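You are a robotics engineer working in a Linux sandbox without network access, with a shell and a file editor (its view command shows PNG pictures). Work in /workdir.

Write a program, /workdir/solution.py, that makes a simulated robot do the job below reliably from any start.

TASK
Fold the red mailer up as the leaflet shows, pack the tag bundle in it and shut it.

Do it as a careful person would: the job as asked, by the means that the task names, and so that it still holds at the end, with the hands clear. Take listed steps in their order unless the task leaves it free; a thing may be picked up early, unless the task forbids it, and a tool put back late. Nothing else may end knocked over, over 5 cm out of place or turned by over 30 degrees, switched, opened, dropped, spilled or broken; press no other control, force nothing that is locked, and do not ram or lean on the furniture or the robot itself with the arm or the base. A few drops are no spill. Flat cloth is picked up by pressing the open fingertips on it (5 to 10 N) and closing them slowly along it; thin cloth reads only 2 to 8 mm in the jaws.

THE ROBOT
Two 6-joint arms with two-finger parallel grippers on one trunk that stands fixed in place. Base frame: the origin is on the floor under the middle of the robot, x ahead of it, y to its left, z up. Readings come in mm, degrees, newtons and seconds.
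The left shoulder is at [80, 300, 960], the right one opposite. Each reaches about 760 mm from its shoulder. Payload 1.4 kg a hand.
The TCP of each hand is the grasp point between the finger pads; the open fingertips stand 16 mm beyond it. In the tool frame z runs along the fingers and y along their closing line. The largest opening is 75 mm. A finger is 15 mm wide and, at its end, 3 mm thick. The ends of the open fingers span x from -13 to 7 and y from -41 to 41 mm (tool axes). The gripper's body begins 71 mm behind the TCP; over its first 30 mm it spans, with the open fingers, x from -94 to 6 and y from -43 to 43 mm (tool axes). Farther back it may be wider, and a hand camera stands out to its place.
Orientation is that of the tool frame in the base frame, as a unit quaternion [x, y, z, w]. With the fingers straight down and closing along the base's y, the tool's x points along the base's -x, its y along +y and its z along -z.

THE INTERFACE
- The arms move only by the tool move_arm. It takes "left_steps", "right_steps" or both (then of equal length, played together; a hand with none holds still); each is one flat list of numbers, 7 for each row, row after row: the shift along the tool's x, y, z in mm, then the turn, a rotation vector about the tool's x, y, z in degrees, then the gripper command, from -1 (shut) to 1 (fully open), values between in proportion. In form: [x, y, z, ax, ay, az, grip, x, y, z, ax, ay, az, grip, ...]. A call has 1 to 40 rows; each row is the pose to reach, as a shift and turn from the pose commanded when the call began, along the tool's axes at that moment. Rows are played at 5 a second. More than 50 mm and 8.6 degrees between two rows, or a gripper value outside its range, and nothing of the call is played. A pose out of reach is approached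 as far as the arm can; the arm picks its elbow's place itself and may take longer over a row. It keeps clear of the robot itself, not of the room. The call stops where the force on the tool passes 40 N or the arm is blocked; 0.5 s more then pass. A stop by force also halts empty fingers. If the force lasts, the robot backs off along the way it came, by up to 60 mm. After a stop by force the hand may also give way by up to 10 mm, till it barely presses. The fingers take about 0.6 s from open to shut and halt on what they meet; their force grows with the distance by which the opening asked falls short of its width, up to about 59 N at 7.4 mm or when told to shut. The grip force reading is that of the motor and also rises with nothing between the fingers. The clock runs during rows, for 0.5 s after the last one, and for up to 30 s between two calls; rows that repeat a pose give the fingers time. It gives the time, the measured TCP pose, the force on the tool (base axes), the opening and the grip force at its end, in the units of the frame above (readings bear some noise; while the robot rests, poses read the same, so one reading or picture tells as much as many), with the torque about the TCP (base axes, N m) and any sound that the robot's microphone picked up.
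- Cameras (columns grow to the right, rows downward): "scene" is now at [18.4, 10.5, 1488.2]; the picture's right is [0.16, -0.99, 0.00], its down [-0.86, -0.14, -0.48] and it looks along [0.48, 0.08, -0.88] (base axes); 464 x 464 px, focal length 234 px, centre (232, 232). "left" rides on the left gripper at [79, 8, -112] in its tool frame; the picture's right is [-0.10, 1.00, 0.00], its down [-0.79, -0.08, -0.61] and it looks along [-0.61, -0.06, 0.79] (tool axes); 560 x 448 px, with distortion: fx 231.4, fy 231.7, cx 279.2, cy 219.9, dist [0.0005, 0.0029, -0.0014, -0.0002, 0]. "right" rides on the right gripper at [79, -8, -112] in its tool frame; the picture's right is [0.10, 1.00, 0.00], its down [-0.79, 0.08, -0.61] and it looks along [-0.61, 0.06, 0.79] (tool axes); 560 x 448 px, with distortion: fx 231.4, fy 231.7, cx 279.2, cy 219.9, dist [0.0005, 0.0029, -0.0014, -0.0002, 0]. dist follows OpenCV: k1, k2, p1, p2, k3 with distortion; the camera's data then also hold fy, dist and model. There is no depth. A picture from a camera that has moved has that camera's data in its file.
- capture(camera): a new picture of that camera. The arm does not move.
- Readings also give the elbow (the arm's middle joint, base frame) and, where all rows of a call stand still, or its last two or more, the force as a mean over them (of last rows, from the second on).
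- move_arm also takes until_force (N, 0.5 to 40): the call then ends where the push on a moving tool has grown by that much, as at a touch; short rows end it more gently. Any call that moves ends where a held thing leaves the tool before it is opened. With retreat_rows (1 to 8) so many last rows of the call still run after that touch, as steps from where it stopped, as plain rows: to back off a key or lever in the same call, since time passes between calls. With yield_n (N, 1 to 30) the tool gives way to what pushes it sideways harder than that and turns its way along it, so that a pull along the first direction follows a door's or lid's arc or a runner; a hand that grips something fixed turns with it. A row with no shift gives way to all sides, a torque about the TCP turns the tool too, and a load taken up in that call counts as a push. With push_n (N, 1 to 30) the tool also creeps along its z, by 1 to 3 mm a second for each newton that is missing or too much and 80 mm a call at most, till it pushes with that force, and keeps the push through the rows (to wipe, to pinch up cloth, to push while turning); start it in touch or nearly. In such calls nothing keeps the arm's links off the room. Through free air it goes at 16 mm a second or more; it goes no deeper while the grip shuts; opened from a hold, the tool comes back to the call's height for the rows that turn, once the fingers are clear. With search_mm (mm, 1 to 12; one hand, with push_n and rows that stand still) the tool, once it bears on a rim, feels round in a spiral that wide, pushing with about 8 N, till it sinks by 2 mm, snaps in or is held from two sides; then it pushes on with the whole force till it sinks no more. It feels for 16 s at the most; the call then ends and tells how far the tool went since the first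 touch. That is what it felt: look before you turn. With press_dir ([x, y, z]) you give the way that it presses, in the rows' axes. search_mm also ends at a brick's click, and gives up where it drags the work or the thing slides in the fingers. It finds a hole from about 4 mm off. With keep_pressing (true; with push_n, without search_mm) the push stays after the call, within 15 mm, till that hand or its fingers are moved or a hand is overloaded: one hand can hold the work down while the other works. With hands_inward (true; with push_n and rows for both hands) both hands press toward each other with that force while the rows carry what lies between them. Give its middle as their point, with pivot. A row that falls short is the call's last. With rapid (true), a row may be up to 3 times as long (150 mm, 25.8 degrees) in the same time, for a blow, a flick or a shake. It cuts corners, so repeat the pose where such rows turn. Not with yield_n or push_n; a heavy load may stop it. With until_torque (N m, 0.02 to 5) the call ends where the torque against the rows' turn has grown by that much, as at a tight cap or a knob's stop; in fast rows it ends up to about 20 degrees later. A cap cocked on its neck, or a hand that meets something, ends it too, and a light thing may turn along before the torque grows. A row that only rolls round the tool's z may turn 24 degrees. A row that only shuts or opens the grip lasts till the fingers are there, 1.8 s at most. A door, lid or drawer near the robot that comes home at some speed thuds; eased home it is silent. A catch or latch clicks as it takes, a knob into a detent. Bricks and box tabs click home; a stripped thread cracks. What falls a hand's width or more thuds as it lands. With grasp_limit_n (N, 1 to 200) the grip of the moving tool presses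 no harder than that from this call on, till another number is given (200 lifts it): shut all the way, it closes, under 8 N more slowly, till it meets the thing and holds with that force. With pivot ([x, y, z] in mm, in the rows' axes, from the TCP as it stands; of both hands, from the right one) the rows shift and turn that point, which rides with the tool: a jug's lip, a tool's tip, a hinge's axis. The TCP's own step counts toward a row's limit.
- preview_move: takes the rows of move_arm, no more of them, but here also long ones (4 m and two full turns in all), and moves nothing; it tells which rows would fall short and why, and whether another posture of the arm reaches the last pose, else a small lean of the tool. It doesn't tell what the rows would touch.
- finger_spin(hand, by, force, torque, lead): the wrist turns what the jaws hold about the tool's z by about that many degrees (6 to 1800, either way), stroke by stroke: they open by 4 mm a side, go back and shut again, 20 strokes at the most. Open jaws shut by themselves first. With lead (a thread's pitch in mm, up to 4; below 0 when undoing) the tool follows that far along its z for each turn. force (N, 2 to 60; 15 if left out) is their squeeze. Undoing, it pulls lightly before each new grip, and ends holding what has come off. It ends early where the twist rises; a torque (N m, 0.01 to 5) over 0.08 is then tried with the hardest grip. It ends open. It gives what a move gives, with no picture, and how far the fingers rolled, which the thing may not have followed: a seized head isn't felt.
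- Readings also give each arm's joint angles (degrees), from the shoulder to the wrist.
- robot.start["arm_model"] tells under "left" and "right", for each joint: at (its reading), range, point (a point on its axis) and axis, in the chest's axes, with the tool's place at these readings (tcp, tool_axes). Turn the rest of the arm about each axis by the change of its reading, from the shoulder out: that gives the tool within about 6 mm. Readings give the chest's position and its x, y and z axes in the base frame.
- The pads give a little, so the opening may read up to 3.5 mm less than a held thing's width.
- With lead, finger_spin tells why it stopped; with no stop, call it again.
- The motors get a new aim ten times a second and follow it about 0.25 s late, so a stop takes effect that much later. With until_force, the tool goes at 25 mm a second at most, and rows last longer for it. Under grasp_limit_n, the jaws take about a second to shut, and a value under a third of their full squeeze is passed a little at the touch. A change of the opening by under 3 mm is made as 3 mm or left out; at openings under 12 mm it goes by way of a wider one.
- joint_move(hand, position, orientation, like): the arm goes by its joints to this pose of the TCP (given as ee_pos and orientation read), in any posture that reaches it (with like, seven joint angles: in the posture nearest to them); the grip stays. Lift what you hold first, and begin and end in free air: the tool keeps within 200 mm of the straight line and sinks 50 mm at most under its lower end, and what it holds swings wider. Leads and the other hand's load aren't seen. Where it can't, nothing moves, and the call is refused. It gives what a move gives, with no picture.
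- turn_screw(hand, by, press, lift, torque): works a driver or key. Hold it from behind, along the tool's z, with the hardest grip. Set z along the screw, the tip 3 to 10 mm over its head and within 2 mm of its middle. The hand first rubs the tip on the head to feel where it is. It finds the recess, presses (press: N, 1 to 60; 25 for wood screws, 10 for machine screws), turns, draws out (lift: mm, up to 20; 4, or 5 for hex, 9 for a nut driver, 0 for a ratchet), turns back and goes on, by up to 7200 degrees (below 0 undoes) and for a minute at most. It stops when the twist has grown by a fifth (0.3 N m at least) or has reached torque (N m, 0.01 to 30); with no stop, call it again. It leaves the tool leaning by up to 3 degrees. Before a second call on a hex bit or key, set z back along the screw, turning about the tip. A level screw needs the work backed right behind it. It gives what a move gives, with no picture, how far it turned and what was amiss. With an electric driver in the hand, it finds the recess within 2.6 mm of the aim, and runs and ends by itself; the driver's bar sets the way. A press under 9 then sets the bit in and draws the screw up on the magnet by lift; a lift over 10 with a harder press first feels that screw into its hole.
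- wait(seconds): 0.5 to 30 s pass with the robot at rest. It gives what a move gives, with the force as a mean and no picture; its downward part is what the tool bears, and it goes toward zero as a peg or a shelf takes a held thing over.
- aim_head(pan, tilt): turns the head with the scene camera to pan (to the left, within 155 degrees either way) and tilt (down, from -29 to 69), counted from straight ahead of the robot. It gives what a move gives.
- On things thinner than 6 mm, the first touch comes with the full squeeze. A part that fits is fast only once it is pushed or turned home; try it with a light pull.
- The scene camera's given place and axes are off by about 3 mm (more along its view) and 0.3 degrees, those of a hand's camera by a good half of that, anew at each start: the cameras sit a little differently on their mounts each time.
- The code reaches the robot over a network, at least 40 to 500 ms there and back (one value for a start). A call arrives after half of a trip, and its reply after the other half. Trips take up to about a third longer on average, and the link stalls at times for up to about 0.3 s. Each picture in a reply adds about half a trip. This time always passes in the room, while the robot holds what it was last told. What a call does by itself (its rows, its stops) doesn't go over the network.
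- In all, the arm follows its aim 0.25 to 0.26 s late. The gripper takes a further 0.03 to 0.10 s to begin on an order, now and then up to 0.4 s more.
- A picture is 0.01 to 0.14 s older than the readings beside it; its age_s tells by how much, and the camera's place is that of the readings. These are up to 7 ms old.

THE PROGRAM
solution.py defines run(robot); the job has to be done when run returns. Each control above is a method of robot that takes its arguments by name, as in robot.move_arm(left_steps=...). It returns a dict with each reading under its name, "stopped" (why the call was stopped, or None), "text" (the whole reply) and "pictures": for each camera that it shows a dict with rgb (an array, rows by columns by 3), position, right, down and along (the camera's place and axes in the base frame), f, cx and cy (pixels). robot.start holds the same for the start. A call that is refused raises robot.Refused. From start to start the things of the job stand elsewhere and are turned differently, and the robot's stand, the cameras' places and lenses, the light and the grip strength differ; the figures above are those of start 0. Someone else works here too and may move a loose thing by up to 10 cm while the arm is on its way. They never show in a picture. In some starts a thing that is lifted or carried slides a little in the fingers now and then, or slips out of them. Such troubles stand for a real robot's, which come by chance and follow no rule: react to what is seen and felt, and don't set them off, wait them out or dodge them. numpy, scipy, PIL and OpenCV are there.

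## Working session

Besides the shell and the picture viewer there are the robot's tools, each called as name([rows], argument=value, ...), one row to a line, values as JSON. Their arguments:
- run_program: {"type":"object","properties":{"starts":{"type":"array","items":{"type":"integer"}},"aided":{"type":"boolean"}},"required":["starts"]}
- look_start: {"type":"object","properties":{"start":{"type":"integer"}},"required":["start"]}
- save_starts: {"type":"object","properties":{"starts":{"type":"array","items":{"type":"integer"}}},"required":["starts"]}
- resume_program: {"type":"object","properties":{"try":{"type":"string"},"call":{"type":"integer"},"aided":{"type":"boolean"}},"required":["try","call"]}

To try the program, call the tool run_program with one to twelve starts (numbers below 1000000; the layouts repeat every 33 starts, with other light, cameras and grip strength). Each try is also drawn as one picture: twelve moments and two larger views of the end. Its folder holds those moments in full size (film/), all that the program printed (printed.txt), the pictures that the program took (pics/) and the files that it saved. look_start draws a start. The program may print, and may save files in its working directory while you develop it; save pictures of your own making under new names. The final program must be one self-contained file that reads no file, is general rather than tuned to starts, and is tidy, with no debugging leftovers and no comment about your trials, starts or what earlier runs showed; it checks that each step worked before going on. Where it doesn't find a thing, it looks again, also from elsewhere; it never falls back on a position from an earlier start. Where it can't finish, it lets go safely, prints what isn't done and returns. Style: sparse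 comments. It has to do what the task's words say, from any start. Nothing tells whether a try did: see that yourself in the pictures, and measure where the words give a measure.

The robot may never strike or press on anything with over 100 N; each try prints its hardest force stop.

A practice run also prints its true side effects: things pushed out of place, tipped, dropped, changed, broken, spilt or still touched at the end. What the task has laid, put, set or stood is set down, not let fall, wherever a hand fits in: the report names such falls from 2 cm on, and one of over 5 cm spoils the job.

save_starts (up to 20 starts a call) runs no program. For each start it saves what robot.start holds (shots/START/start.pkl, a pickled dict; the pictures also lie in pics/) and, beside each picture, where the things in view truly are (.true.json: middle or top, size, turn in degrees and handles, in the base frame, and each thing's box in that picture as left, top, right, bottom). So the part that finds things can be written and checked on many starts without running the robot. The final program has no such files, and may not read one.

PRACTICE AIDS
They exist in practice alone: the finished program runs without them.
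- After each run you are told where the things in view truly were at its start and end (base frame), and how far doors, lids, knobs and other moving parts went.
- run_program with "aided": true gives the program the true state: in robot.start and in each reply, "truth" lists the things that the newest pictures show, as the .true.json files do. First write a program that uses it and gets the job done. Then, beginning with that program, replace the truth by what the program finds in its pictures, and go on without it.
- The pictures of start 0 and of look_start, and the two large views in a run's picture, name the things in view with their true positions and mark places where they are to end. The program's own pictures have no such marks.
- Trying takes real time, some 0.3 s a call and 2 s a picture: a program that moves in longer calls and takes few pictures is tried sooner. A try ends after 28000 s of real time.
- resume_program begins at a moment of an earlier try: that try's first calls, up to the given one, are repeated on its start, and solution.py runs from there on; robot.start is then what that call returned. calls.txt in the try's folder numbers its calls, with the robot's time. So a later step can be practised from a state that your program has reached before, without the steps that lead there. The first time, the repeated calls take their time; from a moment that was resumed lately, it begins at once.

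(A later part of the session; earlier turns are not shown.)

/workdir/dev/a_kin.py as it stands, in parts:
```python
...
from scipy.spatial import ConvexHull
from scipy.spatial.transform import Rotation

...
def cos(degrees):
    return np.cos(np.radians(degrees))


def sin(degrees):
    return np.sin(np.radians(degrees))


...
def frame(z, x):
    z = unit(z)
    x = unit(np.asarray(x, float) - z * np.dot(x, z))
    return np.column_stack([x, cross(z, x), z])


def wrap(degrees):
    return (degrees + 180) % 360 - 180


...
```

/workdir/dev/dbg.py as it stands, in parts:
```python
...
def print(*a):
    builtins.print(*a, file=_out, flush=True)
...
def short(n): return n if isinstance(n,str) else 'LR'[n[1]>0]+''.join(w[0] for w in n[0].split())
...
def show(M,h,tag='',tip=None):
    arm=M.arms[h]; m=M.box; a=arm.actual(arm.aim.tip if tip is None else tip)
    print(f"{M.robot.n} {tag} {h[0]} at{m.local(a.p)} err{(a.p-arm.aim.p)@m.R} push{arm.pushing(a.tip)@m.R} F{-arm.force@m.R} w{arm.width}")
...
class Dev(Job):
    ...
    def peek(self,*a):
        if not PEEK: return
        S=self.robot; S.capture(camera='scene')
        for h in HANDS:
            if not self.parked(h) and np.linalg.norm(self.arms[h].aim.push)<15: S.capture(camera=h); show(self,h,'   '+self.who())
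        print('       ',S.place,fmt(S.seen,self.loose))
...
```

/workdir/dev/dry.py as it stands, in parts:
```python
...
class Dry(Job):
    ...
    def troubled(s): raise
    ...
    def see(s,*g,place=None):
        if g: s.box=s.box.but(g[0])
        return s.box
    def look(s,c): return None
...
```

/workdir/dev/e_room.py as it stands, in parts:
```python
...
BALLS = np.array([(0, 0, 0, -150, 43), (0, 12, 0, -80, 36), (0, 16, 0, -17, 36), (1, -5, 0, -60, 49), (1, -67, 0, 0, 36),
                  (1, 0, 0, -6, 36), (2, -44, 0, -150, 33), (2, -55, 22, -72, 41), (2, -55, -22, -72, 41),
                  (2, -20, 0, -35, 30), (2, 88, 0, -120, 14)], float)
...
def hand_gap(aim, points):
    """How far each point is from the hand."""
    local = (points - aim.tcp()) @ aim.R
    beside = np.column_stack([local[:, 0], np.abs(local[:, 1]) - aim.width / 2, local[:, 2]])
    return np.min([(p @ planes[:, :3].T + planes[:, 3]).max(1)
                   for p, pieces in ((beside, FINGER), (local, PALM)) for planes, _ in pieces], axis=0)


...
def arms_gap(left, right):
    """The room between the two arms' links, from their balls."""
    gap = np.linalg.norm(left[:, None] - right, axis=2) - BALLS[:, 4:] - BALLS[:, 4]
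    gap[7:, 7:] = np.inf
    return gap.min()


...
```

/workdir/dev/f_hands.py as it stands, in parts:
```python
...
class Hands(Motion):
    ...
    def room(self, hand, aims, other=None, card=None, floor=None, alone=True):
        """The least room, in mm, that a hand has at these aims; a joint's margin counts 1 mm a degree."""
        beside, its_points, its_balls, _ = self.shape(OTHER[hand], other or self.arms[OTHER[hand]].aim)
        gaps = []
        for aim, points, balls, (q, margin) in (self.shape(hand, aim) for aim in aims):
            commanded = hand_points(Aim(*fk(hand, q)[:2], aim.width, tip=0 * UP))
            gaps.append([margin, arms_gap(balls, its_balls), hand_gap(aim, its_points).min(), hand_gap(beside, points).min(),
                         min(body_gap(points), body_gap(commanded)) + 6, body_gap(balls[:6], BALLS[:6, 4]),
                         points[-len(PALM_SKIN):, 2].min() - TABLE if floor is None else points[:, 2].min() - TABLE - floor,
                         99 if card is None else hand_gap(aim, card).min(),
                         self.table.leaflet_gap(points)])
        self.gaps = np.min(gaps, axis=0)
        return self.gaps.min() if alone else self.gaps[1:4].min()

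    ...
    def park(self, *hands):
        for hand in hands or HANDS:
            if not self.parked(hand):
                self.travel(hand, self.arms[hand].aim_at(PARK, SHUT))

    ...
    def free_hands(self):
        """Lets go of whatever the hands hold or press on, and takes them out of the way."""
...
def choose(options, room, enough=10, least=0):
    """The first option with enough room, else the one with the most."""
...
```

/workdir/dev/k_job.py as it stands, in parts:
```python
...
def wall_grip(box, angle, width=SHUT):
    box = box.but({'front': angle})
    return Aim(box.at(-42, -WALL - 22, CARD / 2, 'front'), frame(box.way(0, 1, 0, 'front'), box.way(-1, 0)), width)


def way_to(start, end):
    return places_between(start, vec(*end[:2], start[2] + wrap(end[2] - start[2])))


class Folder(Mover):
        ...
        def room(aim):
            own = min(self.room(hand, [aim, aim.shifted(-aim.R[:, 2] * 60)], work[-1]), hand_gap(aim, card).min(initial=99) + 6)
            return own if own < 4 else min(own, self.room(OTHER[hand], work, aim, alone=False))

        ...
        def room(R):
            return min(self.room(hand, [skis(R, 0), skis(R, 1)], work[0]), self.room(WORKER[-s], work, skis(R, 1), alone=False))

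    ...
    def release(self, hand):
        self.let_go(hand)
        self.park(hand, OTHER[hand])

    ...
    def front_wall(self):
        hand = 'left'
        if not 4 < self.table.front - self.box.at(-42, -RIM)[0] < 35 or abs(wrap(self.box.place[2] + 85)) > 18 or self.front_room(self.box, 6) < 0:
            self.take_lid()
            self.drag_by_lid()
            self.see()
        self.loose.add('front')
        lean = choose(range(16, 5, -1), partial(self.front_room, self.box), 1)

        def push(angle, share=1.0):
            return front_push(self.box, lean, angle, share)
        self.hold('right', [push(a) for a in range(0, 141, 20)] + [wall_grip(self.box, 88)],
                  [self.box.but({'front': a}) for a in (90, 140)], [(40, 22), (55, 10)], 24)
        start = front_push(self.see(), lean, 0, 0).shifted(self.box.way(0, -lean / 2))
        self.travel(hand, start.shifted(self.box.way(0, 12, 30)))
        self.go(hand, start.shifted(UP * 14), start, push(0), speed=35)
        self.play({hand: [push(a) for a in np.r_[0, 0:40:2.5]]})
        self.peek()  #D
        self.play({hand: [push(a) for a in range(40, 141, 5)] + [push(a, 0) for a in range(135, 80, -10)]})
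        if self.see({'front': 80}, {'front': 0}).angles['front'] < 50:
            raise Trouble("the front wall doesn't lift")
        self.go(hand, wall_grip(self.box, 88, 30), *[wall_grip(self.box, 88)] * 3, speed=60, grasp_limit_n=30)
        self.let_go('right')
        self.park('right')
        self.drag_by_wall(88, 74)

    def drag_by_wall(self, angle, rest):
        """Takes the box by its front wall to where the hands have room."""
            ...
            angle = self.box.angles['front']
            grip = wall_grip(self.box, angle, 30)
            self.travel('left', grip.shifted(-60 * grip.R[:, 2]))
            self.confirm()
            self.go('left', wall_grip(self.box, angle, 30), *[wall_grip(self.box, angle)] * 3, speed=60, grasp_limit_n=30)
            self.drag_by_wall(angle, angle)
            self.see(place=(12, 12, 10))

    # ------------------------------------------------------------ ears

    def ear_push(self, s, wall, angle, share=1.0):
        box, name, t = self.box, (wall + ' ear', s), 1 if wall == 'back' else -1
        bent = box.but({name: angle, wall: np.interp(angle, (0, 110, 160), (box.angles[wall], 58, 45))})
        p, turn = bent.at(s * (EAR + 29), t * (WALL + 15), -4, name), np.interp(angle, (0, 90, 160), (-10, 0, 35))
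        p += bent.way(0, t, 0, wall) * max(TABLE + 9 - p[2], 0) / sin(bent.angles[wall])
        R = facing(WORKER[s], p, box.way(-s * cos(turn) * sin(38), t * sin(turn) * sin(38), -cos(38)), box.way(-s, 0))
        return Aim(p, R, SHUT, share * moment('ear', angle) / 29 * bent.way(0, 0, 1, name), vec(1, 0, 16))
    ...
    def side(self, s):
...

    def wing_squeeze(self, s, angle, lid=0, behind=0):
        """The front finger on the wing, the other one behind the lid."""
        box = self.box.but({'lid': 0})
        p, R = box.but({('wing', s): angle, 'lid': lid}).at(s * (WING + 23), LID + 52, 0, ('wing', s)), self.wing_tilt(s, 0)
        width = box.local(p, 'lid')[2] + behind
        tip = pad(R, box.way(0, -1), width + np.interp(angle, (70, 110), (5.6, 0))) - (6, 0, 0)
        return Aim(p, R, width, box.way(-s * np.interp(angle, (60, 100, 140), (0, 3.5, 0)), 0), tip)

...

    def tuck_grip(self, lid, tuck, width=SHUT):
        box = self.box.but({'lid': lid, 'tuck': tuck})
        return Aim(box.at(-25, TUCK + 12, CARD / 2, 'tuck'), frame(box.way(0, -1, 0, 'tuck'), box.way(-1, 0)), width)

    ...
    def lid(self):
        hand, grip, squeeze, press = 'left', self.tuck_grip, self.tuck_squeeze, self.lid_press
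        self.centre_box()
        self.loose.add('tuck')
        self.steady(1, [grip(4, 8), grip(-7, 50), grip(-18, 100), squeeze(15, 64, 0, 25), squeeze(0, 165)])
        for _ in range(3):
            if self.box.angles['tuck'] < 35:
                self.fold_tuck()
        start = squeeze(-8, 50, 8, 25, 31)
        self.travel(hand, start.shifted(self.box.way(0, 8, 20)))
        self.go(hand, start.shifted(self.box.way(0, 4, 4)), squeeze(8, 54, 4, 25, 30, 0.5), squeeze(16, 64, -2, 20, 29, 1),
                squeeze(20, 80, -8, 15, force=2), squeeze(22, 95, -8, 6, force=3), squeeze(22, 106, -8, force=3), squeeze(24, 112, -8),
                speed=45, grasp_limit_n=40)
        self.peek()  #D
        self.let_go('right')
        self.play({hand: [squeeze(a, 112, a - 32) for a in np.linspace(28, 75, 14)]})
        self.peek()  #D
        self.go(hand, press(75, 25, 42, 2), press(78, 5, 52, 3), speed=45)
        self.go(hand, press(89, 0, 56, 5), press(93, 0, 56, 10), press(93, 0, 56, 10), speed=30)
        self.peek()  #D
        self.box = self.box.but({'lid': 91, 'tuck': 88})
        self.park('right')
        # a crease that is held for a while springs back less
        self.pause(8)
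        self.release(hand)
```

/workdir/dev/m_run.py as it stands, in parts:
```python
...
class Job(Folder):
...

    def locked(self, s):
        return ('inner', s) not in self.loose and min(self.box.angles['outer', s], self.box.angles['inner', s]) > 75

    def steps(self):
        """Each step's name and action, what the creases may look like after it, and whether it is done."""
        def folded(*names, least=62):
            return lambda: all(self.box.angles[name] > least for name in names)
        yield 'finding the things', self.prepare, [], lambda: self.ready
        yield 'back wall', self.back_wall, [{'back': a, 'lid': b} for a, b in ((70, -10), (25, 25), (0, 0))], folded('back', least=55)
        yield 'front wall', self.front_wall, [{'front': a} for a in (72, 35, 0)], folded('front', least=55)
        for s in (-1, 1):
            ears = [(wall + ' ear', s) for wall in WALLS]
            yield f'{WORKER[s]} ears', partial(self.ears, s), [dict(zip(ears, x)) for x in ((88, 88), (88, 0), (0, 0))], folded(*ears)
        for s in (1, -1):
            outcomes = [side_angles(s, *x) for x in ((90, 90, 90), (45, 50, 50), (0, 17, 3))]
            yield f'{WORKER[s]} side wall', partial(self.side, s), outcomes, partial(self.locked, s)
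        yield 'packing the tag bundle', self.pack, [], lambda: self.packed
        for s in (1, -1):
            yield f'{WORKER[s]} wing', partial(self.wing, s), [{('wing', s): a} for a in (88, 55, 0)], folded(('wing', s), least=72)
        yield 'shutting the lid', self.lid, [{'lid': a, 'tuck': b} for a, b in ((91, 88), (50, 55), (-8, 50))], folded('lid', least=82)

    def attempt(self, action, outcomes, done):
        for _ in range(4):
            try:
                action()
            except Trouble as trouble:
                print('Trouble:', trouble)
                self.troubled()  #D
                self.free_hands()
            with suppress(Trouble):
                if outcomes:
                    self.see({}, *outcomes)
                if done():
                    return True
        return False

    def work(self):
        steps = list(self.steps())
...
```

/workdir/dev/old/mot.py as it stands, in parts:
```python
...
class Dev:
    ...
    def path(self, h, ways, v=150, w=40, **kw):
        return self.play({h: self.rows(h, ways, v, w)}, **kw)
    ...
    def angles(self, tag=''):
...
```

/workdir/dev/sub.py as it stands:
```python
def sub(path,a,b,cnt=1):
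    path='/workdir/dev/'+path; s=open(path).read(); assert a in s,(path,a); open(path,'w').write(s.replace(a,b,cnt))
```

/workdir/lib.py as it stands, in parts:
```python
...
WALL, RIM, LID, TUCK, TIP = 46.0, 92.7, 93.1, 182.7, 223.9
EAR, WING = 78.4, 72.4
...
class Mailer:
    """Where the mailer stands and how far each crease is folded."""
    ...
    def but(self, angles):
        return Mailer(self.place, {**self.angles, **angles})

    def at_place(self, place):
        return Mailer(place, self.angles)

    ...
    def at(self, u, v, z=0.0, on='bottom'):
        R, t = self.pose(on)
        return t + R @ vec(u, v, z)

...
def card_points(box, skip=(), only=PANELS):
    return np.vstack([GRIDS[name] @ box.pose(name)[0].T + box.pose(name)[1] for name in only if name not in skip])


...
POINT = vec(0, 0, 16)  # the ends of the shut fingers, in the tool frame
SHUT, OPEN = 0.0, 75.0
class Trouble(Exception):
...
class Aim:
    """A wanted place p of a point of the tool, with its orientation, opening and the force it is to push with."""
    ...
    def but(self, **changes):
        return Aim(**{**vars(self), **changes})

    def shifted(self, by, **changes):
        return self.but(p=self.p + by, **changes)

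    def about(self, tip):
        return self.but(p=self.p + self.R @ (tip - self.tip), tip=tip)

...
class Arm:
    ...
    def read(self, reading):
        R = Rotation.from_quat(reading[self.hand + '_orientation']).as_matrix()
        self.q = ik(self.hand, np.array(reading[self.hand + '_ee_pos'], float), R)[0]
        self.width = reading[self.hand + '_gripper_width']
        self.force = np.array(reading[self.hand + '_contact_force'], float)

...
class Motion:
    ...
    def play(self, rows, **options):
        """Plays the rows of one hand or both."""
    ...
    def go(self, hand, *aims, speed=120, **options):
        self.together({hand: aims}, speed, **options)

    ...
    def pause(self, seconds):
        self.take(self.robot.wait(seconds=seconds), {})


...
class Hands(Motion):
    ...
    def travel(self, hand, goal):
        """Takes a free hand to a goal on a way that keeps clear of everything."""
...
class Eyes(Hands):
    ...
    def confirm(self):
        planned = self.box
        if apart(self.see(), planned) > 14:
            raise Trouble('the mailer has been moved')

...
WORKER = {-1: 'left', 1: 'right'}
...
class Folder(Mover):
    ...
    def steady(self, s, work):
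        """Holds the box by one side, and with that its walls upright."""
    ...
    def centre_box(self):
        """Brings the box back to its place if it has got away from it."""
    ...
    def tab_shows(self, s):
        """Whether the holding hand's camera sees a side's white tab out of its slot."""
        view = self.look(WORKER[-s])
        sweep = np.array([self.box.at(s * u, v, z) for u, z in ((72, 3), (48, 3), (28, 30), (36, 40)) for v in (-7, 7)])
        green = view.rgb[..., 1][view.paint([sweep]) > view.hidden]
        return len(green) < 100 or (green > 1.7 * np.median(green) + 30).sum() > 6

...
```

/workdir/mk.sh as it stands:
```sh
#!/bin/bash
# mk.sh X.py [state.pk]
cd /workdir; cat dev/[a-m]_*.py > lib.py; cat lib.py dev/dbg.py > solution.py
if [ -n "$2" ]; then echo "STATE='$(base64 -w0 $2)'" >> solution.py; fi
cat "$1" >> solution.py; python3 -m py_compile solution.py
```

```bash
cd /workdir && grep -n -A45 '== 8' runs/086_start13/out.txt | cut -c1-190 | head -50; cat > dev/x3.py <<'E'
USE_TRUTH=False; ONCE=True; STOP=8
def fine(M,tag):
    S=M.robot
    for c in ('scene','left','right'): S.capture(camera=c)
    print(tag,S.place,{short(k):round(v) for k,v in S.seen.items() if k in (('wing',1),'lid','back')}); show(M,'right')
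def wing(self, s):
        hand, grip, squeeze = WORKER[s], partial(self.wing_grip, s), partial(self.wing_squeeze, s)
        self.centre_box()
        self.loose.add(('wing', s))
        self.steady(-s, [grip(0), grip(60), grip(115), squeeze(165)])
        way = self.box.way
        start = grip(0, 60).shifted(way(0, 8))
        self.travel(hand, start.shifted(way(s * 45, 0, 15)))
        self.go(hand, start, grip(0, 30), *[grip(0)] * 3, speed=80, grasp_limit_n=25); fine(self,'gripped')
        self.play({hand: [grip(a) for a in np.r_[np.linspace(5, 115, 23)]]}); fine(self,'115')
        self.play({hand: [grip(a) for a in np.linspace(108, 60, 8)] + [grip(60, 16)] * 2}); fine(self,'60')
        self.go(hand, grip(60, 16).shifted(way(s * 22, -38, 10)), speed=80); fine(self,'off')
        start = squeeze(55, -10, 36)
        self.go(hand, start.shifted(way(s * 35, -10, 5)), speed=120); fine(self,'a')
        self.go(hand, start.shifted(way(s * 12, 0)), speed=120); fine(self,'b')
        for x in ((70, -10, 36), (95, -11, 36), (115, -13, 36), (128, -8, 15), (142, 0, 0), (168, 0, 0)):
            self.go(hand, squeeze(*x), speed=45); fine(self,str(x))
        raise RuntimeError('stop')
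Dev.wing=wing
E
./mk.sh dev/x3.py runs/086_start13/state8.pk
```

```text
85:== 8 right wing call 310 t=511 cpu=23
86- 313 steady sl [418.  75. -85.] e[1.1 0.7 0.2] 0.99/360 lid=-8 Rfe=101/89 Rw=-1?
87- 317 steady sl [418.  75. -85.] e[1.9 1.1 0.1] 0.94/374 lid=-8 Rfe=101/89 Rw=-1?
88-323    wing r at[102.3  -3.5 105.5] err[-0.1  2.4 -0.4] push[ 3.6 -5.2  7.3] F[ 1.9 -3.6  1.8] w16.5
89-        [423.  76. -85.] Rw=55
90-327    wing r at[53.4 43.7 98. ] err[ 3.3  3.2 -1.9] push[-1.1 -0.5  0.7] F[-1.7  6.8 -0.9] w9.5
91-        [423.  76. -85.] lid=9 Rw=55
92- 332 attempt s [408.  72. -93.] e[ 2.5  0.5 -0.3] 0.96/333 lid=7? Li=90/83 Rw=56?
93- 335 steady sl [406.  72. -93.] e[0.6 0.5 0.1] 0.94/380 lid=7 Lt=90/96 Li=90/83 Rfe=101/89 Rw=55
94- 339 steady sl [407.  72. -93.] e[1.3 0.1 0. ] 0.93/347 lid=7 Li=90/83 Rfe=101/89 Rw=55
95-344    wing r at[ 50.   42.5 100.2] err[-0.1  2.1  0.3] push[ 0.2 -0.3  0.3] F[-2.9  3.8 -0.2] w8.6
96-        [412.  73. -93.] lid=10 Rw=54
97- 349 attempt s [ 397.   72. -100.] e[2.9 1.  0.2] 0.94/303 lid=6? Li=90/83 Rw=55?
98- 352 centre_box sl [ 395.   72. -100.] e[0.9 1.2 0.4] 0.88/271 lid=7 Li=90/83 Rfe=101/89 Rw=56
99-   ! 353 ['the left forearm leant on something, up to 5 N']
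100- 358 centre_box s [409.  72. -91.] e[ 0.8  0.5 -0.2] 0.96/317 lid=6? Li=90/83 Rw=55?
101- 361 steady sl [409.  73. -91.] e[1.1 0.7 0.4] 0.95/376 lid=6 Lt=90/96 Li=90/83 Rfe=101/89 Rw=55
102- 365 steady sl [409.  73. -91.] e[1.2 0.6 0.2] 0.96/312 lid=5 Li=90/83 Rfe=101/89 Rw=55
103-370    wing r at[50.6 42.2 99.9] err[ 0.5  1.8 -0. ] push[ 0.1 -1.1 -0.3] F[ 0.6 -2.7 -0.6] w9.5
104-        [413.  73. -92.] lid=10 Rw=54
105- 375 attempt s [398.  71. -99.] e[2.7 0.4 0.1] 0.95/306 lid=7? Li=90/83 Rw=55?
106- 378 steady sl [396.  71. -99.] e[0.6 0.2 0.3] 0.96/348 lid=7 Lt=90/96 Li=90/83 Rfe=101/89 Rw=56
107- 382 steady sl [397.  71. -99.] e[1.6 0.7 0.1] 0.94/347 lid=7 Li=90/83 Rfe=101/89 Rw=56?
108-387    wing r at[ 51.1  42.3 100.3] err[1.  1.8 0.4] push[-2.2 -0.1 -0.6] F[-2.9  2.7 -0.9] w5.7
109-        [402.  72. -99.] lid=9 Rw=55
110- 392 attempt s [ 386.   71. -108.] e[ 2.7 -1.4 -0.1] 0.89/319 lid=10? Lt=90/97 Li=90/82 Rw=88?
111-== 9 left wing call 392 t=656 cpu=27
112- 395 centre_box sl [ 384.   72. -107.] e[ 0.8 -0.3  0.3] 0.87/321 lid=8 Lt=90/97 Li=90/82 Rfe=101/89 Rw=88/54
113-   ! 396 ['the left forearm leant on something, up to 6 N']
114- 401 centre_box s [410.  75. -91.] e[2.  0.4 0.1] 0.94/329 lid=6? Lt=90/97 Li=90/82 Rw=80?
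115- 404 steady sr [ 390.  104. -102.] e[ 0.8 -0.5  0.4] 0.90/517 lid=4 Lt=90/97 Li=90/82 Lw=-3 Rfe=101/89 Rw=80/62
116-Trouble: the mailer has been moved
117-    404 confirm:932 < steady:1428 < wing:1718 < attempt:1847 [ 20.3 481.7 365.2 386.8 151.2 223.5  74.1  -2.7 224.7]
118-
119-== end call 404 t=681 cpu=28
```

resume_program(try="086_start13", call=310, aided=true)

```text
start 13: the program ran to its end; ended at 550 s after 56 calls; force stops 0; side effects: tag mailer lid is still touched; tag mailer left roll is still touched; picture: runs/093_start13/film.png
truly, at the start (base frame, mm): red mailer middle [482.0, 44.0, 741.0], turned -93.0 degrees; tag bundle middle [500.0, -129.0, 753.0], turned -62.0 degrees; red mailer inside top [486.0, 44.0, 742.0], turned -93.0 degrees; red mailer left front ear middle [419.0, 145.0, 741.0], turned to -0.0 degrees (shut 90.0, open 0.0); red mailer right front ear middle [409.0, -50.0, 741.0], turned to -0.0 degrees (shut 90.0, open 0.0); red mailer right inner wall middle [474.0, -111.0, 741.0], turned to 0.0 degrees (shut 90.0, open 0.0); red mailer left outer wall middle [487.0, 149.0, 741.0], turned to -0.0 degrees (shut 90.0, open 0.0); red mailer left wall top middle [488.0, 174.0, 741.0], turned to -0.0 degrees (shut 90.0, open 0.0); red mailer front wall middle [413.0, 48.0, 741.0], turned to -0.0 degrees (shut 90.0, open 0.0); red mailer left inner wall middle [490.0, 200.0, 741.0], turned to -0.0 degrees (shut 90.0, open 0.0); red mailer right wall top middle [475.0, -86.0, 741.0], turned to -0.0 degrees (shut 90.0, open 0.0); red mailer right outer wall middle [477.0, -60.0, 741.0], turned to -0.0 degrees (shut 90.0, open 0.0); red mailer left back ear middle [554.0, 139.0, 741.0], turned to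 0.0 degrees (shut 90.0, open 0.0); red mailer right back ear middle [545.0, -57.0, 741.0], turned to 0.0 degrees (shut 90.0, open 0.0); red mailer back wall middle [551.0, 41.0, 741.0], turned to 0.0 degrees (shut 90.0, open 0.0); red mailer left lid wing middle [626.0, 126.0, 741.0], turned to 0.0 degrees (shut 90.0, open 0.0)
truly, at the end (base frame, mm): red mailer middle [423.0, 75.0, 741.0], turned -85.0 degrees; tag bundle middle [421.0, 75.0, 753.0], turned -90.0 degrees; red mailer inside top [427.0, 76.0, 742.0], turned -85.0 degrees; red mailer left wall top middle [417.0, 154.0, 788.0], turned to 95.2 degrees (shut 90.0, open 0.0); red mailer right lid wing middle [452.0, -4.0, 831.0], turned to 57.9 degrees (shut 90.0, open 0.0); red mailer left inner wall middle [417.0, 151.0, 765.0], turned to 83.9 degrees (shut 90.0, open 0.0); red mailer left outer wall middle [416.0, 156.0, 765.0], turned to 89.8 degrees (shut 90.0, open 0.0); red mailer left lid wing middle [453.0, 168.0, 834.0], turned to -1.3 degrees (shut 90.0, open 0.0); red mailer lid middle [460.0, 78.0, 832.0], turned to 9.1 degrees (shut 90.0, open 0.0); red mailer right wall top middle [429.0, -3.0, 788.0], turned to 92.6 degrees (shut 90.0, open 0.0); red mailer tuck flap middle [448.0, 77.0, 896.0], turned to 1.2 degrees (shut 90.0, open 0.0); red mailer right back ear middle [456.0, -1.0, 762.0], turned to 89.4 degrees (shut 90.0, open 0.0); red mailer front wall middle [377.0, 72.0, 764.0], turned to 89.4 degrees (shut 90.0, open 0.0); red mailer right inner wall middle [429.0, 0.0, 765.0], turned to 86.5 degrees (shut 90.0, open 0.0); red mailer right outer wall middle [430.0, -5.0, 765.0], turned to 89.4 degrees (shut 90.0, open 0.0); red mailer back wall middle [468.0, 79.0, 765.0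], turned to 91.2 degrees (shut 90.0, open 0.0)
truly, parts that move: red mailer left front ear turns from 90 (shut) to 0 (open) degrees: -0 at the start, -1.2 to 102.5 on the way, 90.3 at the end; red mailer right front ear turns from 90 (shut) to 0 (open) degrees: -0 at the start, -1.2 to 90.6 on the way, 89.4 at the end; red mailer right inner wall turns from 90 (shut) to 0 (open) degrees: 0 at the start, 0 to 112.7 on the way, 86.5 at the end; red mailer left outer wall turns from 90 (shut) to 0 (open) degrees: -0 at the start, -0.1 to 90.7 on the way, 89.8 at the end; red mailer left wall top turns from 90 (shut) to 0 (open) degrees: -0 at the start, -0 to 102.6 on the way, 95.2 at the end; red mailer front wall turns from 90 (shut) to 0 (open) degrees: -0 at the start, -0 to 89.4 on the way, 89.4 at the end; red mailer left inner wall turns from 90 (shut) to 0 (open) degrees: -0 at the start, -0 to 113.1 on the way, 83.9 at the end; red mailer right wall top turns from 90 (shut) to 0 (open) degrees: -0 at the start, -0.1 to 102.9 on the way, 92.6 at the end
```

```bash
cd /workdir && ./o | cut -c1-170 | tail -30; ls runs/093_start13/pics | grep right.png | tr '\n' ' '
```

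```text
runs/093_start13
== 8 right wing call 310 t=511 cpu=1
 313 steady sl [418.  75. -85.] e[0.9 0.6 0.1] 0.99/360 lid=-9 Rfe=101/89 Rw=-1?
 317 steady sl [418.  75. -85.] e[1.6 0.8 0.1] 0.92/355 lid=-8 Rfe=101/89 Rw=-0?
gripped [423.  75. -85.] {'Rw': 0, 'lid': 0, 'back': 90}
322  r at[88.8 45.5 95.1] err[ 0.4 -0.5 -0.8] push[ 0.4 -0.1  0.2] F[ 1.7 -4.4 -0.4] w1.4
115 [423.  75. -85.] {'Rw': 114, 'lid': -1}
326  r at[65.2 30.8 95.8] err[-0.4 -0.7 -0.1] push[ 1.1  1.  -0.1] F[-5.3  3.5 -1.2] w1.4
60 [423.  75. -85.] {'Rw': 58, 'lid': -1, 'back': 89}
330  r at[80.  31.6 94.5] err[-0.4 -0.5 -1.4] push[ 0.1 -2.3  2.7] F[ 0.5 -1.4  0.3] w16.5
off [423.  75. -85.] {'Rw': 58, 'lid': -1, 'back': 89}
334  r at[102.5  -6.3 102.9] err[ 0.1 -0.5 -3. ] push[ 3.5 -5.8  8. ] F[ 2.1 -3.2  1.8] w16.5
a [423.  75. -85.] {'Rw': 58, 'lid': -1, 'back': 89}
338  r at[121.5  27.5 108.6] err[0.2 0.6 1.3] push[-1.3  0.7 -0.5] F[-0.2  5.8 -1.3] w45.9
b [423.  75. -85.] {'Rw': 58, 'lid': -1, 'back': 89}
342  r at[ 98.   35.2 102.9] err[-0.2 -1.7  0.6] push[-0.2  0.8 -0.3] F[-1.9  5.4 -0.8] w45.9
(70, -10, 36) [423.  75. -85.] {'Rw': 63, 'lid': -1, 'back': 90}
346  r at[ 80.9  33.3 104.9] err[-0.1 -0.7  2.1] push[-2.1  0.8 -1.4] F[-0.9 -1.   0.5] w48.9
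(95, -11, 36) [423.  75. -85.] {'Rw': 59, 'lid': 11, 'back': 90}
350  r at[ 71.   34.8 105.2] err[-0.2  1.5  1.8] push[-3.8  0.5 -0.8] F[-4.9  4.8 -0.4] w48.9
(115, -13, 36) [423.  76. -85.] {'Rw': 59, 'lid': 8, 'back': 90}
354  r at[ 67.8  40.  103. ] err[ 4.4  2.9 -0.4] push[-5.1 -0.6 -2.3] F[-6.2  7.6 -1.4] w45.9
(128, -8, 15) [423.  75. -85.] {'Rw': 58, 'lid': 11, 'back': 91}
358  r at[ 59.2  38.2 100.9] err[ 0.3  3.4 -1. ] push[ 0.3 -0.7  0.9] F[ 0.3 -7.5  1.3] w27.0
(142, 0, 0) [423.  75. -85.] {'Rw': 58, 'lid': 15, 'back': 92}
362  r at[56.5 35.6 97.7] err[ 1.7  4.4 -2.2] push[ 1.3 -0.6  1.6] F[ 1.  -5.5  0.9] w15.9
(168, 0, 0) [423.  75. -85.] {'Rw': 58, 'lid': 9, 'back': 91}
366  r at[ 50.2  42.5 100.4] err[0.1 2.  0.5] push[-0.3 -0.1  0.1] F[-2.   4.7  0.4] w7.8

== end call 366 t=550 cpu=1
362_right.png 366_right.png 370_right.png 374_right.png 378_right.png 382_right.png 386_right.png 390_right.png 394_right.png 398_right.png 402_right.png 406_right.png 
```

```bash
cd /workdir && python3 sheet.py 093_start13 378_right 382_right 386_right 390_right 394_right 398_right -c 3 -s 1.0 -r 60,60,500,400
```

```text
(no output)
```

View /workdir/v/a.png

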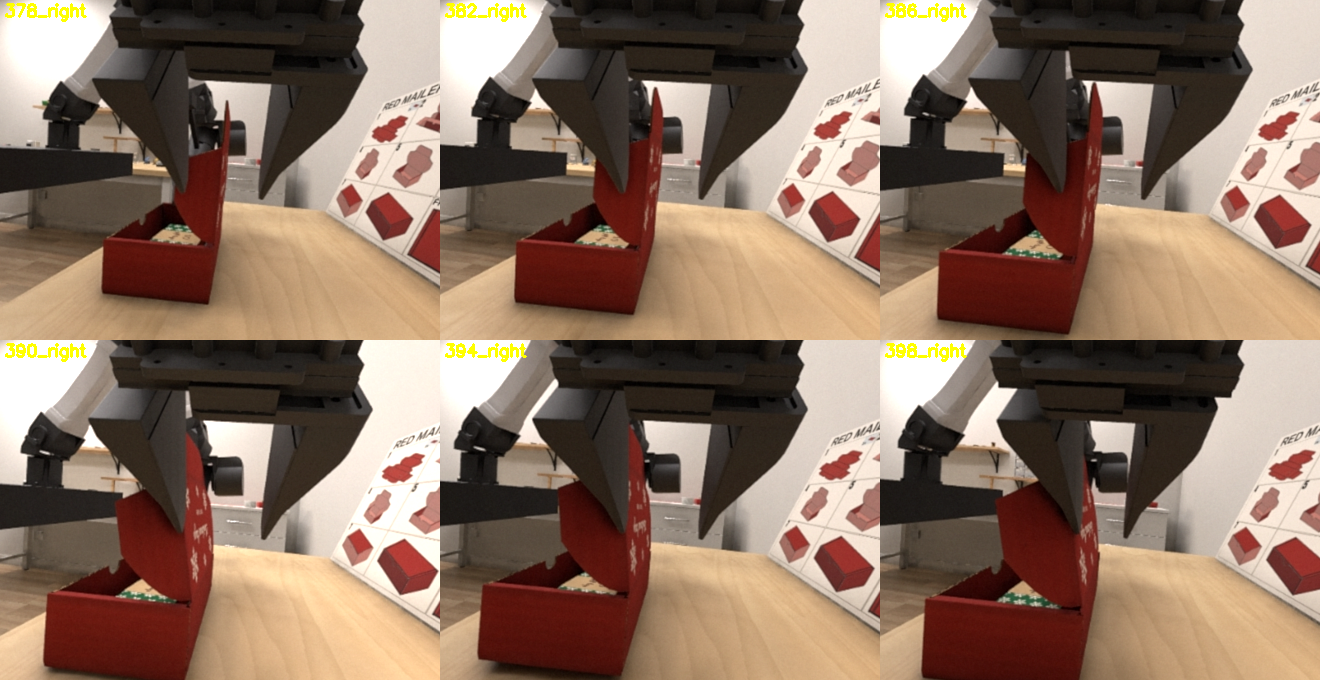

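```bash
cd /workdir && grep -n "leant" runs/*/out.txt | cut -c1-150 | tail -20; ls runs/086_start13/pics | grep png | awk -F_ '$1>370 && $1<440' | tr '\n' ' '; ls runs/086_start13/film; sed -n '350,358p' runs/086_start13/calls.txt
```

```text
runs/053_start11/out.txt:9:   ! 15 ['the left forearm leant on something, up to 10 N']
runs/053_start11/out.txt:12:   ! 17 ['left hand out of reach, approached as far as the arm can: row 1 (row 1: the arm would meet the other arm; short 
runs/053_start11/out.txt:16:   ! 19 ['left hand out of reach, approached as far as the arm can: row 1 (row 1: the arm would meet the other arm; short 
runs/053_start11/out.txt:19:   ! 21 ['left hand out of reach, approached as far as the arm can: row 1 (row 1: the arm would meet the other arm; short 
runs/053_start11/out.txt:22:   ! 23 ['left hand out of reach, approached as far as the arm can: row 1 (row 1: the arm would meet the other arm; short 
runs/053_start11/out.txt:25:   ! 25 ['left hand out of reach, approached as far as the arm can: row 1 (row 1: the arm would meet the other arm; short 
runs/053_start11/out.txt:27:   ! 27 ['left hand out of reach, approached as far as the arm can: row 4 (row 4: the arm would meet the other arm; short 
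runs/053_start11/out.txt:29:   ! 28 ['right hand out of reach, approached as far as the arm can: row 2 (row 2: the arm would meet the other arm; short
runs/053_start11/out.txt:30:   ! 29 ['the right forearm leant on something, up to 13 N']
runs/086_start13/out.txt:99:   ! 353 ['the left forearm leant on something, up to 5 N']
runs/086_start13/out.txt:113:   ! 396 ['the left forearm leant on something, up to 6 N']
371_scene.png 373_scene.png 374_left.png 380_scene.png 382_scene.png 383_left.png 386_scene.png 387_left.png 391_scene.png 392_right.png 397_scene.png 399_scene.png 400_left.png 403_scene.png 404_left.png 408_scene.png 409_right.png 414_scene.png 416_scene.png 417_left.png 423_scene.png 425_scene.png 426_right.png 00_0s.png
01_108s.png
02_244s.png
03_348s.png
04_438s.png
05_471s.png
06_536s.png
07_582s.png
08_617s.png
09_635s.png
10_662s.png
11_681s.png
350 586.9 s move_arm
351 586.9 s capture
352 587.0 s capture
353 591.4 s move_arm
354 593.0 s move_arm
355 594.6 s move_arm
356 596.4 s move_arm
357 601.3 s move_arm
358 601.3 s capture
```

```bash
cd /workdir && python3 - <<'E'
import sys; sys.path.insert(0,'dev')
from sub import sub
s=open('dev/k_job.py').read()
a=s.index("    def wing(self, s):"); b=s.index("    def tuck_grip(")
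new='''    def turn_wing(self, s):
        hand, grip, way = WORKER[s], partial(self.wing_grip, s), self.box.way
        start = grip(0, 60).shifted(way(0, 8))
        self.travel(hand, start.shifted(way(s * 45, 0, 15)))
        self.go(hand, start, grip(0, 30), *[grip(0)] * 3, speed=80, grasp_limit_n=25)
        self.play({hand: [grip(a) for a in np.linspace(5, 116, 23)]})
        self.pause(6)
        self.play({hand: [grip(a) for a in np.linspace(109, 66, 7)] + [grip(66, 16)] * 2})
        self.go(hand, grip(66, 16).shifted(way(s * 22, -30, 10)), speed=80)
        self.go(hand, self.wing_squeeze(s, 60, 0, 40).shifted(way(s * 45, -6, 5)))

    def squeeze_wing(self, s):
        hand, squeeze, way = WORKER[s], partial(self.wing_squeeze, s), self.box.way
        first, lid = min(self.box.angles['wing', s], 70), self.box.angles['lid']
        start = squeeze(first, lid, 40, 27)
        self.travel(hand, start.shifted(way(s * 45, -6, 5)))
        self.go(hand, start.shifted(way(s * 12, 0)), speed=80)
        self.go(hand, squeeze(80, lid, 40, 26), squeeze(95, lid / 2 - 4, 38, 24), squeeze(115, -13, 36), squeeze(128, -8, 15),
                squeeze(142), squeeze(168), squeeze(168), speed=45, grasp_limit_n=25)
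        self.peek()  #D
        loose = squeeze(168).about(POINT).but(width=62).shifted(way(0, -17))
        self.go(hand, loose, loose.shifted(way(s * 75, 0, 15)), speed=60)

    def wing(self, s):
        name, grip = ('wing', s), partial(self.wing_grip, s)
        self.centre_box()
        self.loose.add(name)
        self.steady(-s, [grip(0), grip(60), grip(115), self.wing_squeeze(s, 165)])
        for _ in range(5):
            self.turn_wing(s) if self.box.angles[name] < 40 else self.squeeze_wing(s)
            if self.see(*({name: a, 'lid': -3} for a in (88, 62, 0))).angles[name] > 77:
                self.loose.remove(name)
                self.park(WORKER[s])
                return self.release(WORKER[-s])
        raise Trouble("a wing doesn't stay folded")

'''
s=s[:a]+new+s[b:]
open('dev/k_job.py','w').write(s)
sub('k_job.py',"def wing_squeeze(self, s, angle, lid=0, behind=0):","def wing_squeeze(self, s, angle, lid=0, behind=0, reach=23):")
sub('k_job.py',"at(s * (WING + 23), LID + 52,","at(s * (WING + reach), LID + 52,")
sub('k_job.py',"""def way_to(start, end):""","""def side_grip(box, tilt, width=SHUT):
    return Aim(box.at(-78, -20, 28), frame(box.way(0, sin(tilt), -cos(tilt)), box.way(0, -1)), width)


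def way_to(start, end):""")
s=open('dev/k_job.py').read()
a=s.index("        self.drag_by_wall(88, 74)"); b=s.index("    # ------------------------------------------------------------ ears")
new='''        self.drag_to_bench(partial(wall_grip, angle=88))
        self.box = self.box.but({'front': 74})
        self.go(hand, wall_grip(self.box, 74), *[wall_grip(self.box, 74, 30)] * 2, speed=60)
        self.release(hand)

    def drag_to_bench(self, grip):
        """Takes the box, which the left hand holds, to where the hands have room."""
        self.go('left', *[grip(Mailer(place)) for place in way_to(self.box.place, self.bench_place)], speed=80)
        self.box = self.box.at_place(self.bench_place)

    def centre_box(self):
        """Brings the box back to its place if it has got away from it."""
        miss = self.box.place - self.bench_place
        if np.abs(miss[:2]).max() < 25 and abs(wrap(miss[2])) < 10:
            return
        grip = partial(wall_grip, angle=self.box.angles['front'])
        if self.box.angles['outer', -1] > 80:
            card = card_points(self.box, only=['lid', 'tuck', ('wing', -1)])
            grip = choose((partial(side_grip, tilt=tilt) for tilt in (25, 35, 45, 15)), lambda grip: self.room('left', [grip(self.box)], card=card))
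        wide = grip(self.box, width=26)
        self.travel('left', wide.shifted(-60 * wide.R[:, 2]))
        self.confirm()
        self.go('left', wide, *[grip(self.box)] * 3, speed=60, grasp_limit_n=30)
        self.drag_to_bench(grip)
        self.go('left', *[grip(self.box, width=26)] * 3)
        self.release('left')
        self.see(place=(12, 12, 10))

'''
s=s[:a]+new+s[b:]
open('dev/k_job.py','w').write(s)
sub('k_job.py',"""        self.pause(8)
        self.release(hand)""","""        self.pause(8)
        self.release(hand)
        self.inspect_lid()

    def inspect_lid(self):
        \"\"\"Looks at the lid from the side.\"\"\"
        box = self.see(place=(15, 15, 8))
        self.travel('right', self.wing_squeeze(1, 60, 0, 40).but(p=box.at(150, 0, 75)))
        self.see(*({'lid': lid, 'tuck': tuck} for lid, tuck in ((90, 88), (72, 75), (50, 60))))
        self.park('right')""")
sub('f_hands.py',"""99 if card is None else hand_gap(aim, card).min(),""","""99 if card is None else min(hand_gap(aim, card).min(), (cdist(card, balls[:6]) - BALLS[:6, 4]).min()),""")
sub('a_kin.py',"from scipy.spatial.transform","from scipy.spatial.distance import cdist\nfrom scipy.spatial.transform")
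sub('e_room.py',"gap = np.linalg.norm(left[:, None] - right, axis=2) - BALLS","gap = cdist(left, right) - BALLS")
sub('m_run.py',"""                action()
            except Trouble as trouble:
                print('Trouble:', trouble)
                self.troubled()  #D
                self.free_hands()
            with suppress(Trouble):
                if outcomes:
                    self.see({}, *outcomes)
                if done():
                    return True
""","""                action()
                if outcomes:
                    self.see()
            except Trouble as trouble:
                print('Trouble:', trouble)
                self.troubled()  #D
                self.free_hands()
                with suppress(Trouble):
                    if outcomes:
                        self.see({}, *outcomes)
            if done():
                return True
""")
sub('m_run.py',"""[{('wing', s): a} for a in (88, 55, 0)], folded(('wing', s), least=72)""","""[{('wing', s): a} for a in (62, 0)], partial(self.settled, ('wing', s))""")
sub('m_run.py',"partial(self.locked, s)","partial(self.settled, ('inner', s))")
sub('m_run.py',"""    def locked(self, s):
        return ('inner', s) not in self.loose and min(self.box.angles['outer', s], self.box.angles['inner', s]) > 75
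""","""    def settled(self, name):
        return name not in self.loose and self.box.angles[name] > 75
""")
E
cat dev/dry.py; cat dry.sh
```

```text
import sys,pickle,time,traceback,builtins; sys.path.insert(0,'/workdir')
import lib
from lib import *
np.set_printoptions(precision=0, suppress=True, linewidth=200)
T=pickle.load(open('/workdir/dev/tables.pk','rb')); L=pickle.load(open('/workdir/dev/layouts.pk','rb'))
GN='margin links h1 h2 bodyH bodyL floor card leaflet'.split()
class Fake:
    Refused=KeyError
    def __init__(s,i):
        s.start=pickle.load(open(f'/workdir/shots/{i}/start.pkl','rb')); s.r={k:v for k,v in s.start.items() if k!='pictures'}; s.r['text']='heard: click'; s.n=0; s.rows=0
    def move_arm(s,**kw):
        s.n+=1
        for h in HANDS:
            if h+'_steps' in kw:
                rows=np.array(kw[h+'_steps']).reshape(-1,7); s.rows+=len(rows); prev=np.zeros(7)
                for r in rows:
                    if np.linalg.norm(r[:3]-prev[:3])>50 or np.linalg.norm(rotvec(spin(prev[3:6]).T@spin(r[3:6])))>8.6: raise KeyError(f'row too long {r-prev}')
                    prev=r
                R=Rotation.from_quat(s.r[h+'_orientation']).as_matrix(); s.r[h+'_ee_pos']=np.array(s.r[h+'_ee_pos'])+R@r[:3]; s.r[h+'_orientation']=Rotation.from_matrix(R@spin(r[3:6])).as_quat(); s.r[h+'_gripper_width']=(r[6]+1)*37.5
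        return s.r
    def wait(s,**kw): return s.r
    def joint_move(s,**kw): return s.r
class Dry(Job):
    def __getattr__(s,n):
        if n in('peek','bundled','override'): return lambda *a:None
        raise AttributeError(n)
    def troubled(s): raise
    def skipped(s,k,name): s.name=name; return k>s.stop
    def see(s,*g,place=None):
        if g: s.box=s.box.but(g[0])
        return s.box
    def look(s,c): return None
    def find_bundle(s): return s.bundle
    def check_hold(s): pass
    def survey(s):
        s.play({h:s.swing(h,a.aim_at(PARK,SHUT)) for h,a in s.arms.items()})
        t=T[s.i]; s.box=Mailer(L[s.i]['m']); s.bundle=Bundle(L[s.i]['b']); r={6:-170,16:-170,26:-270}.get(s.i,round((t[1]+20)/50)*50-20); s.table=Table(t[0],r,r+680,t[3])
    def calibrate(s,n):
        s.park()
        for h in HANDS:
            v=s.viewpoints(h,n,[]); s.log.append(f'v{len(v)}')
            for a in v: s.travel(h,a)
            s.park(h)
    def drag(s,rows,f): s.log.append(f'drag{len(rows)}:{len(list(rows.values())[0])}'); super().drag(rows,f)
    def carry_bundle(s,goal):
        ok=super().carry_bundle(goal)
        if ok: s.log.append(f'carry{goal.place}')
        return ok
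    def play(s,rows,**o):
        for i in range(max(map(len,rows.values()))):
            now={h:rows[h][min(i,len(rows[h])-1)] if h in rows else s.arms[h].aim for h in HANDS}
            if i%2==0 and s.table or s.table and i==max(map(len,rows.values()))-1:
                for h in rows:
                    s.room(h,[now[h]],now[OTHER[h]]); who=next(f.name for f in traceback.extract_stack()[::-1] if f.name not in('play','go','together','travel','park','let_go'))
                    for n,g in zip(GN,s.gaps):
                        if g<(4 if n in('margin','links','bodyH','bodyL') else 2): k=(s.name[:9],who,h[0],n); s.low[k]=min(s.low.get(k,99),g)
        super().play(rows,**o)
def one(i,stop=99):
    M=Dry(Fake(i)); M.i=i; M.log=[]; M.low={}; M.stop=stop; t=time.time()
    lib.search_bundle=lambda *a,**k:M.bundle; lib.print=lambda *a:M.log.append(' '.join(map(str,a))[:40])
    try: M.work()
    except Exception as e:
        M.log.append(f'FAIL {M.name} {e!r} '+'<'.join(f'{f.name}' for f in traceback.extract_tb(e.__traceback__)[::-1][:6])+str(M.gaps))
    builtins.print(i,f'xe={T[i][0]:.0f}',' '.join(M.log),f'calls={M.robot.n} rows={M.robot.rows} cpu={time.time()-t:.0f}',''.join(f'\n      {" ".join(k)} {v:.0f}' for k,v in M.low.items()),flush=True)
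if __name__=='__main__':
    stop=int(sys.argv[1])
    for i in map(int,sys.argv[2:]): one(i,stop)
export OMP_NUM_THREADS=1; cd /workdir
python3 dev/dry.py ${1:-99} $(seq 0 2 32) > v/d1.txt 2>&1 & python3 dev/dry.py ${1:-99} $(seq 1 2 32) > v/d2.txt 2>&1; wait
cat v/d1.txt v/d2.txt | sed 's/The mailer is packed and shut./OK/; s/v3 v3 //; s/v5 v5 //; s/calls=.*//; s/carry\[[^]]*-90.\] OK/OK/; s/drag/d/g; s/Trouble: [^F]*//' | cut -c1-220
```

```bash
cd /workdir && python3 - <<'E'
import sys; sys.path.insert(0,'dev')
from sub import sub
sub('k_job.py',"""                self.park(WORKER[s])
                return self.release(WORKER[-s])""","""                return self.release(WORKER[-s])""")
sub('k_job.py',"""        self.see(*({'lid': lid, 'tuck': tuck} for lid, tuck in ((90, 88), (72, 75), (50, 60))))
""","""        if self.see(*({'lid': lid, 'tuck': tuck} for lid, tuck in ((90, 88), (72, 75), (50, 60)))).angles['lid'] > 84:
            self.loose -= {'lid', 'tuck'}
""")
sub('m_run.py',"folded('lid', least=82)","partial(self.settled, 'lid')")
sub('dry.py',"        if g: s.box=s.box.but(g[0])","        if g: s.box=s.box.but(g[s.__dict__.pop('pick',0)])")
sub('dry.py',"    def look(s,c)","    def turn_wing(s,k): super().turn_wing(k); s.pick=1\n    def look(s,c)")
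E
./mk.sh dev/x1.py; bash dry.sh 2>&1 | sed 's/carry\[[^]]*\]/c/g; s/d2:[0-9]* //g' | tr '\n' ';' | sed 's/  */ /g' | cut -c1-5000
```

```text
0 xe=222 c OK ; front wal front_wall l bodyH 1;2 xe=318 d1:13 OK ;4 xe=220 c OK ; front wal front_wall l bodyH 1;6 xe=270 c OK ;8 xe=319 OK ;10 xe=318 OK ;12 xe=270 c OK ;14 xe=319 c OK ;16 xe=269 c OK ;18 xe=369 d1:21 OK ;20 xe=417 c OK ;22 xe=372 d1:10 d1:18 OK ; packing t pack r margin 4;24 xe=221 c OK ; front wal front_wall l bodyH 1;26 xe=322 OK ;28 xe=320 OK ;30 xe=419 d1:7 d1:15 OK ;32 xe=269 c OK ;1 xe=371 c OK ;3 xe=269 c OK ;5 xe=370 d1:13 d1:18 d1:18 OK ;7 xe=317 OK ;9 xe=268 c OK ;11 xe=271 OK ;13 xe=320 c OK ;15 xe=319 c OK ;17 xe=319 d1:17 OK ;19 xe=320 d1:14 d1:17 OK ;21 xe=319 d1:19 OK ;23 xe=370 d1:8 d1:18 OK ;25 xe=267 OK ;27 xe=219 c OK ; front wal front_wall l bodyH 2;29 xe=272 c OK ;31 xe=269 c OK ;
```

```bash
cd /workdir && echo "USE_TRUTH=False; ONCE=False; PEEK=False" > dev/x1.py && ./mk.sh dev/x1.py
```

```text
(no output)
```

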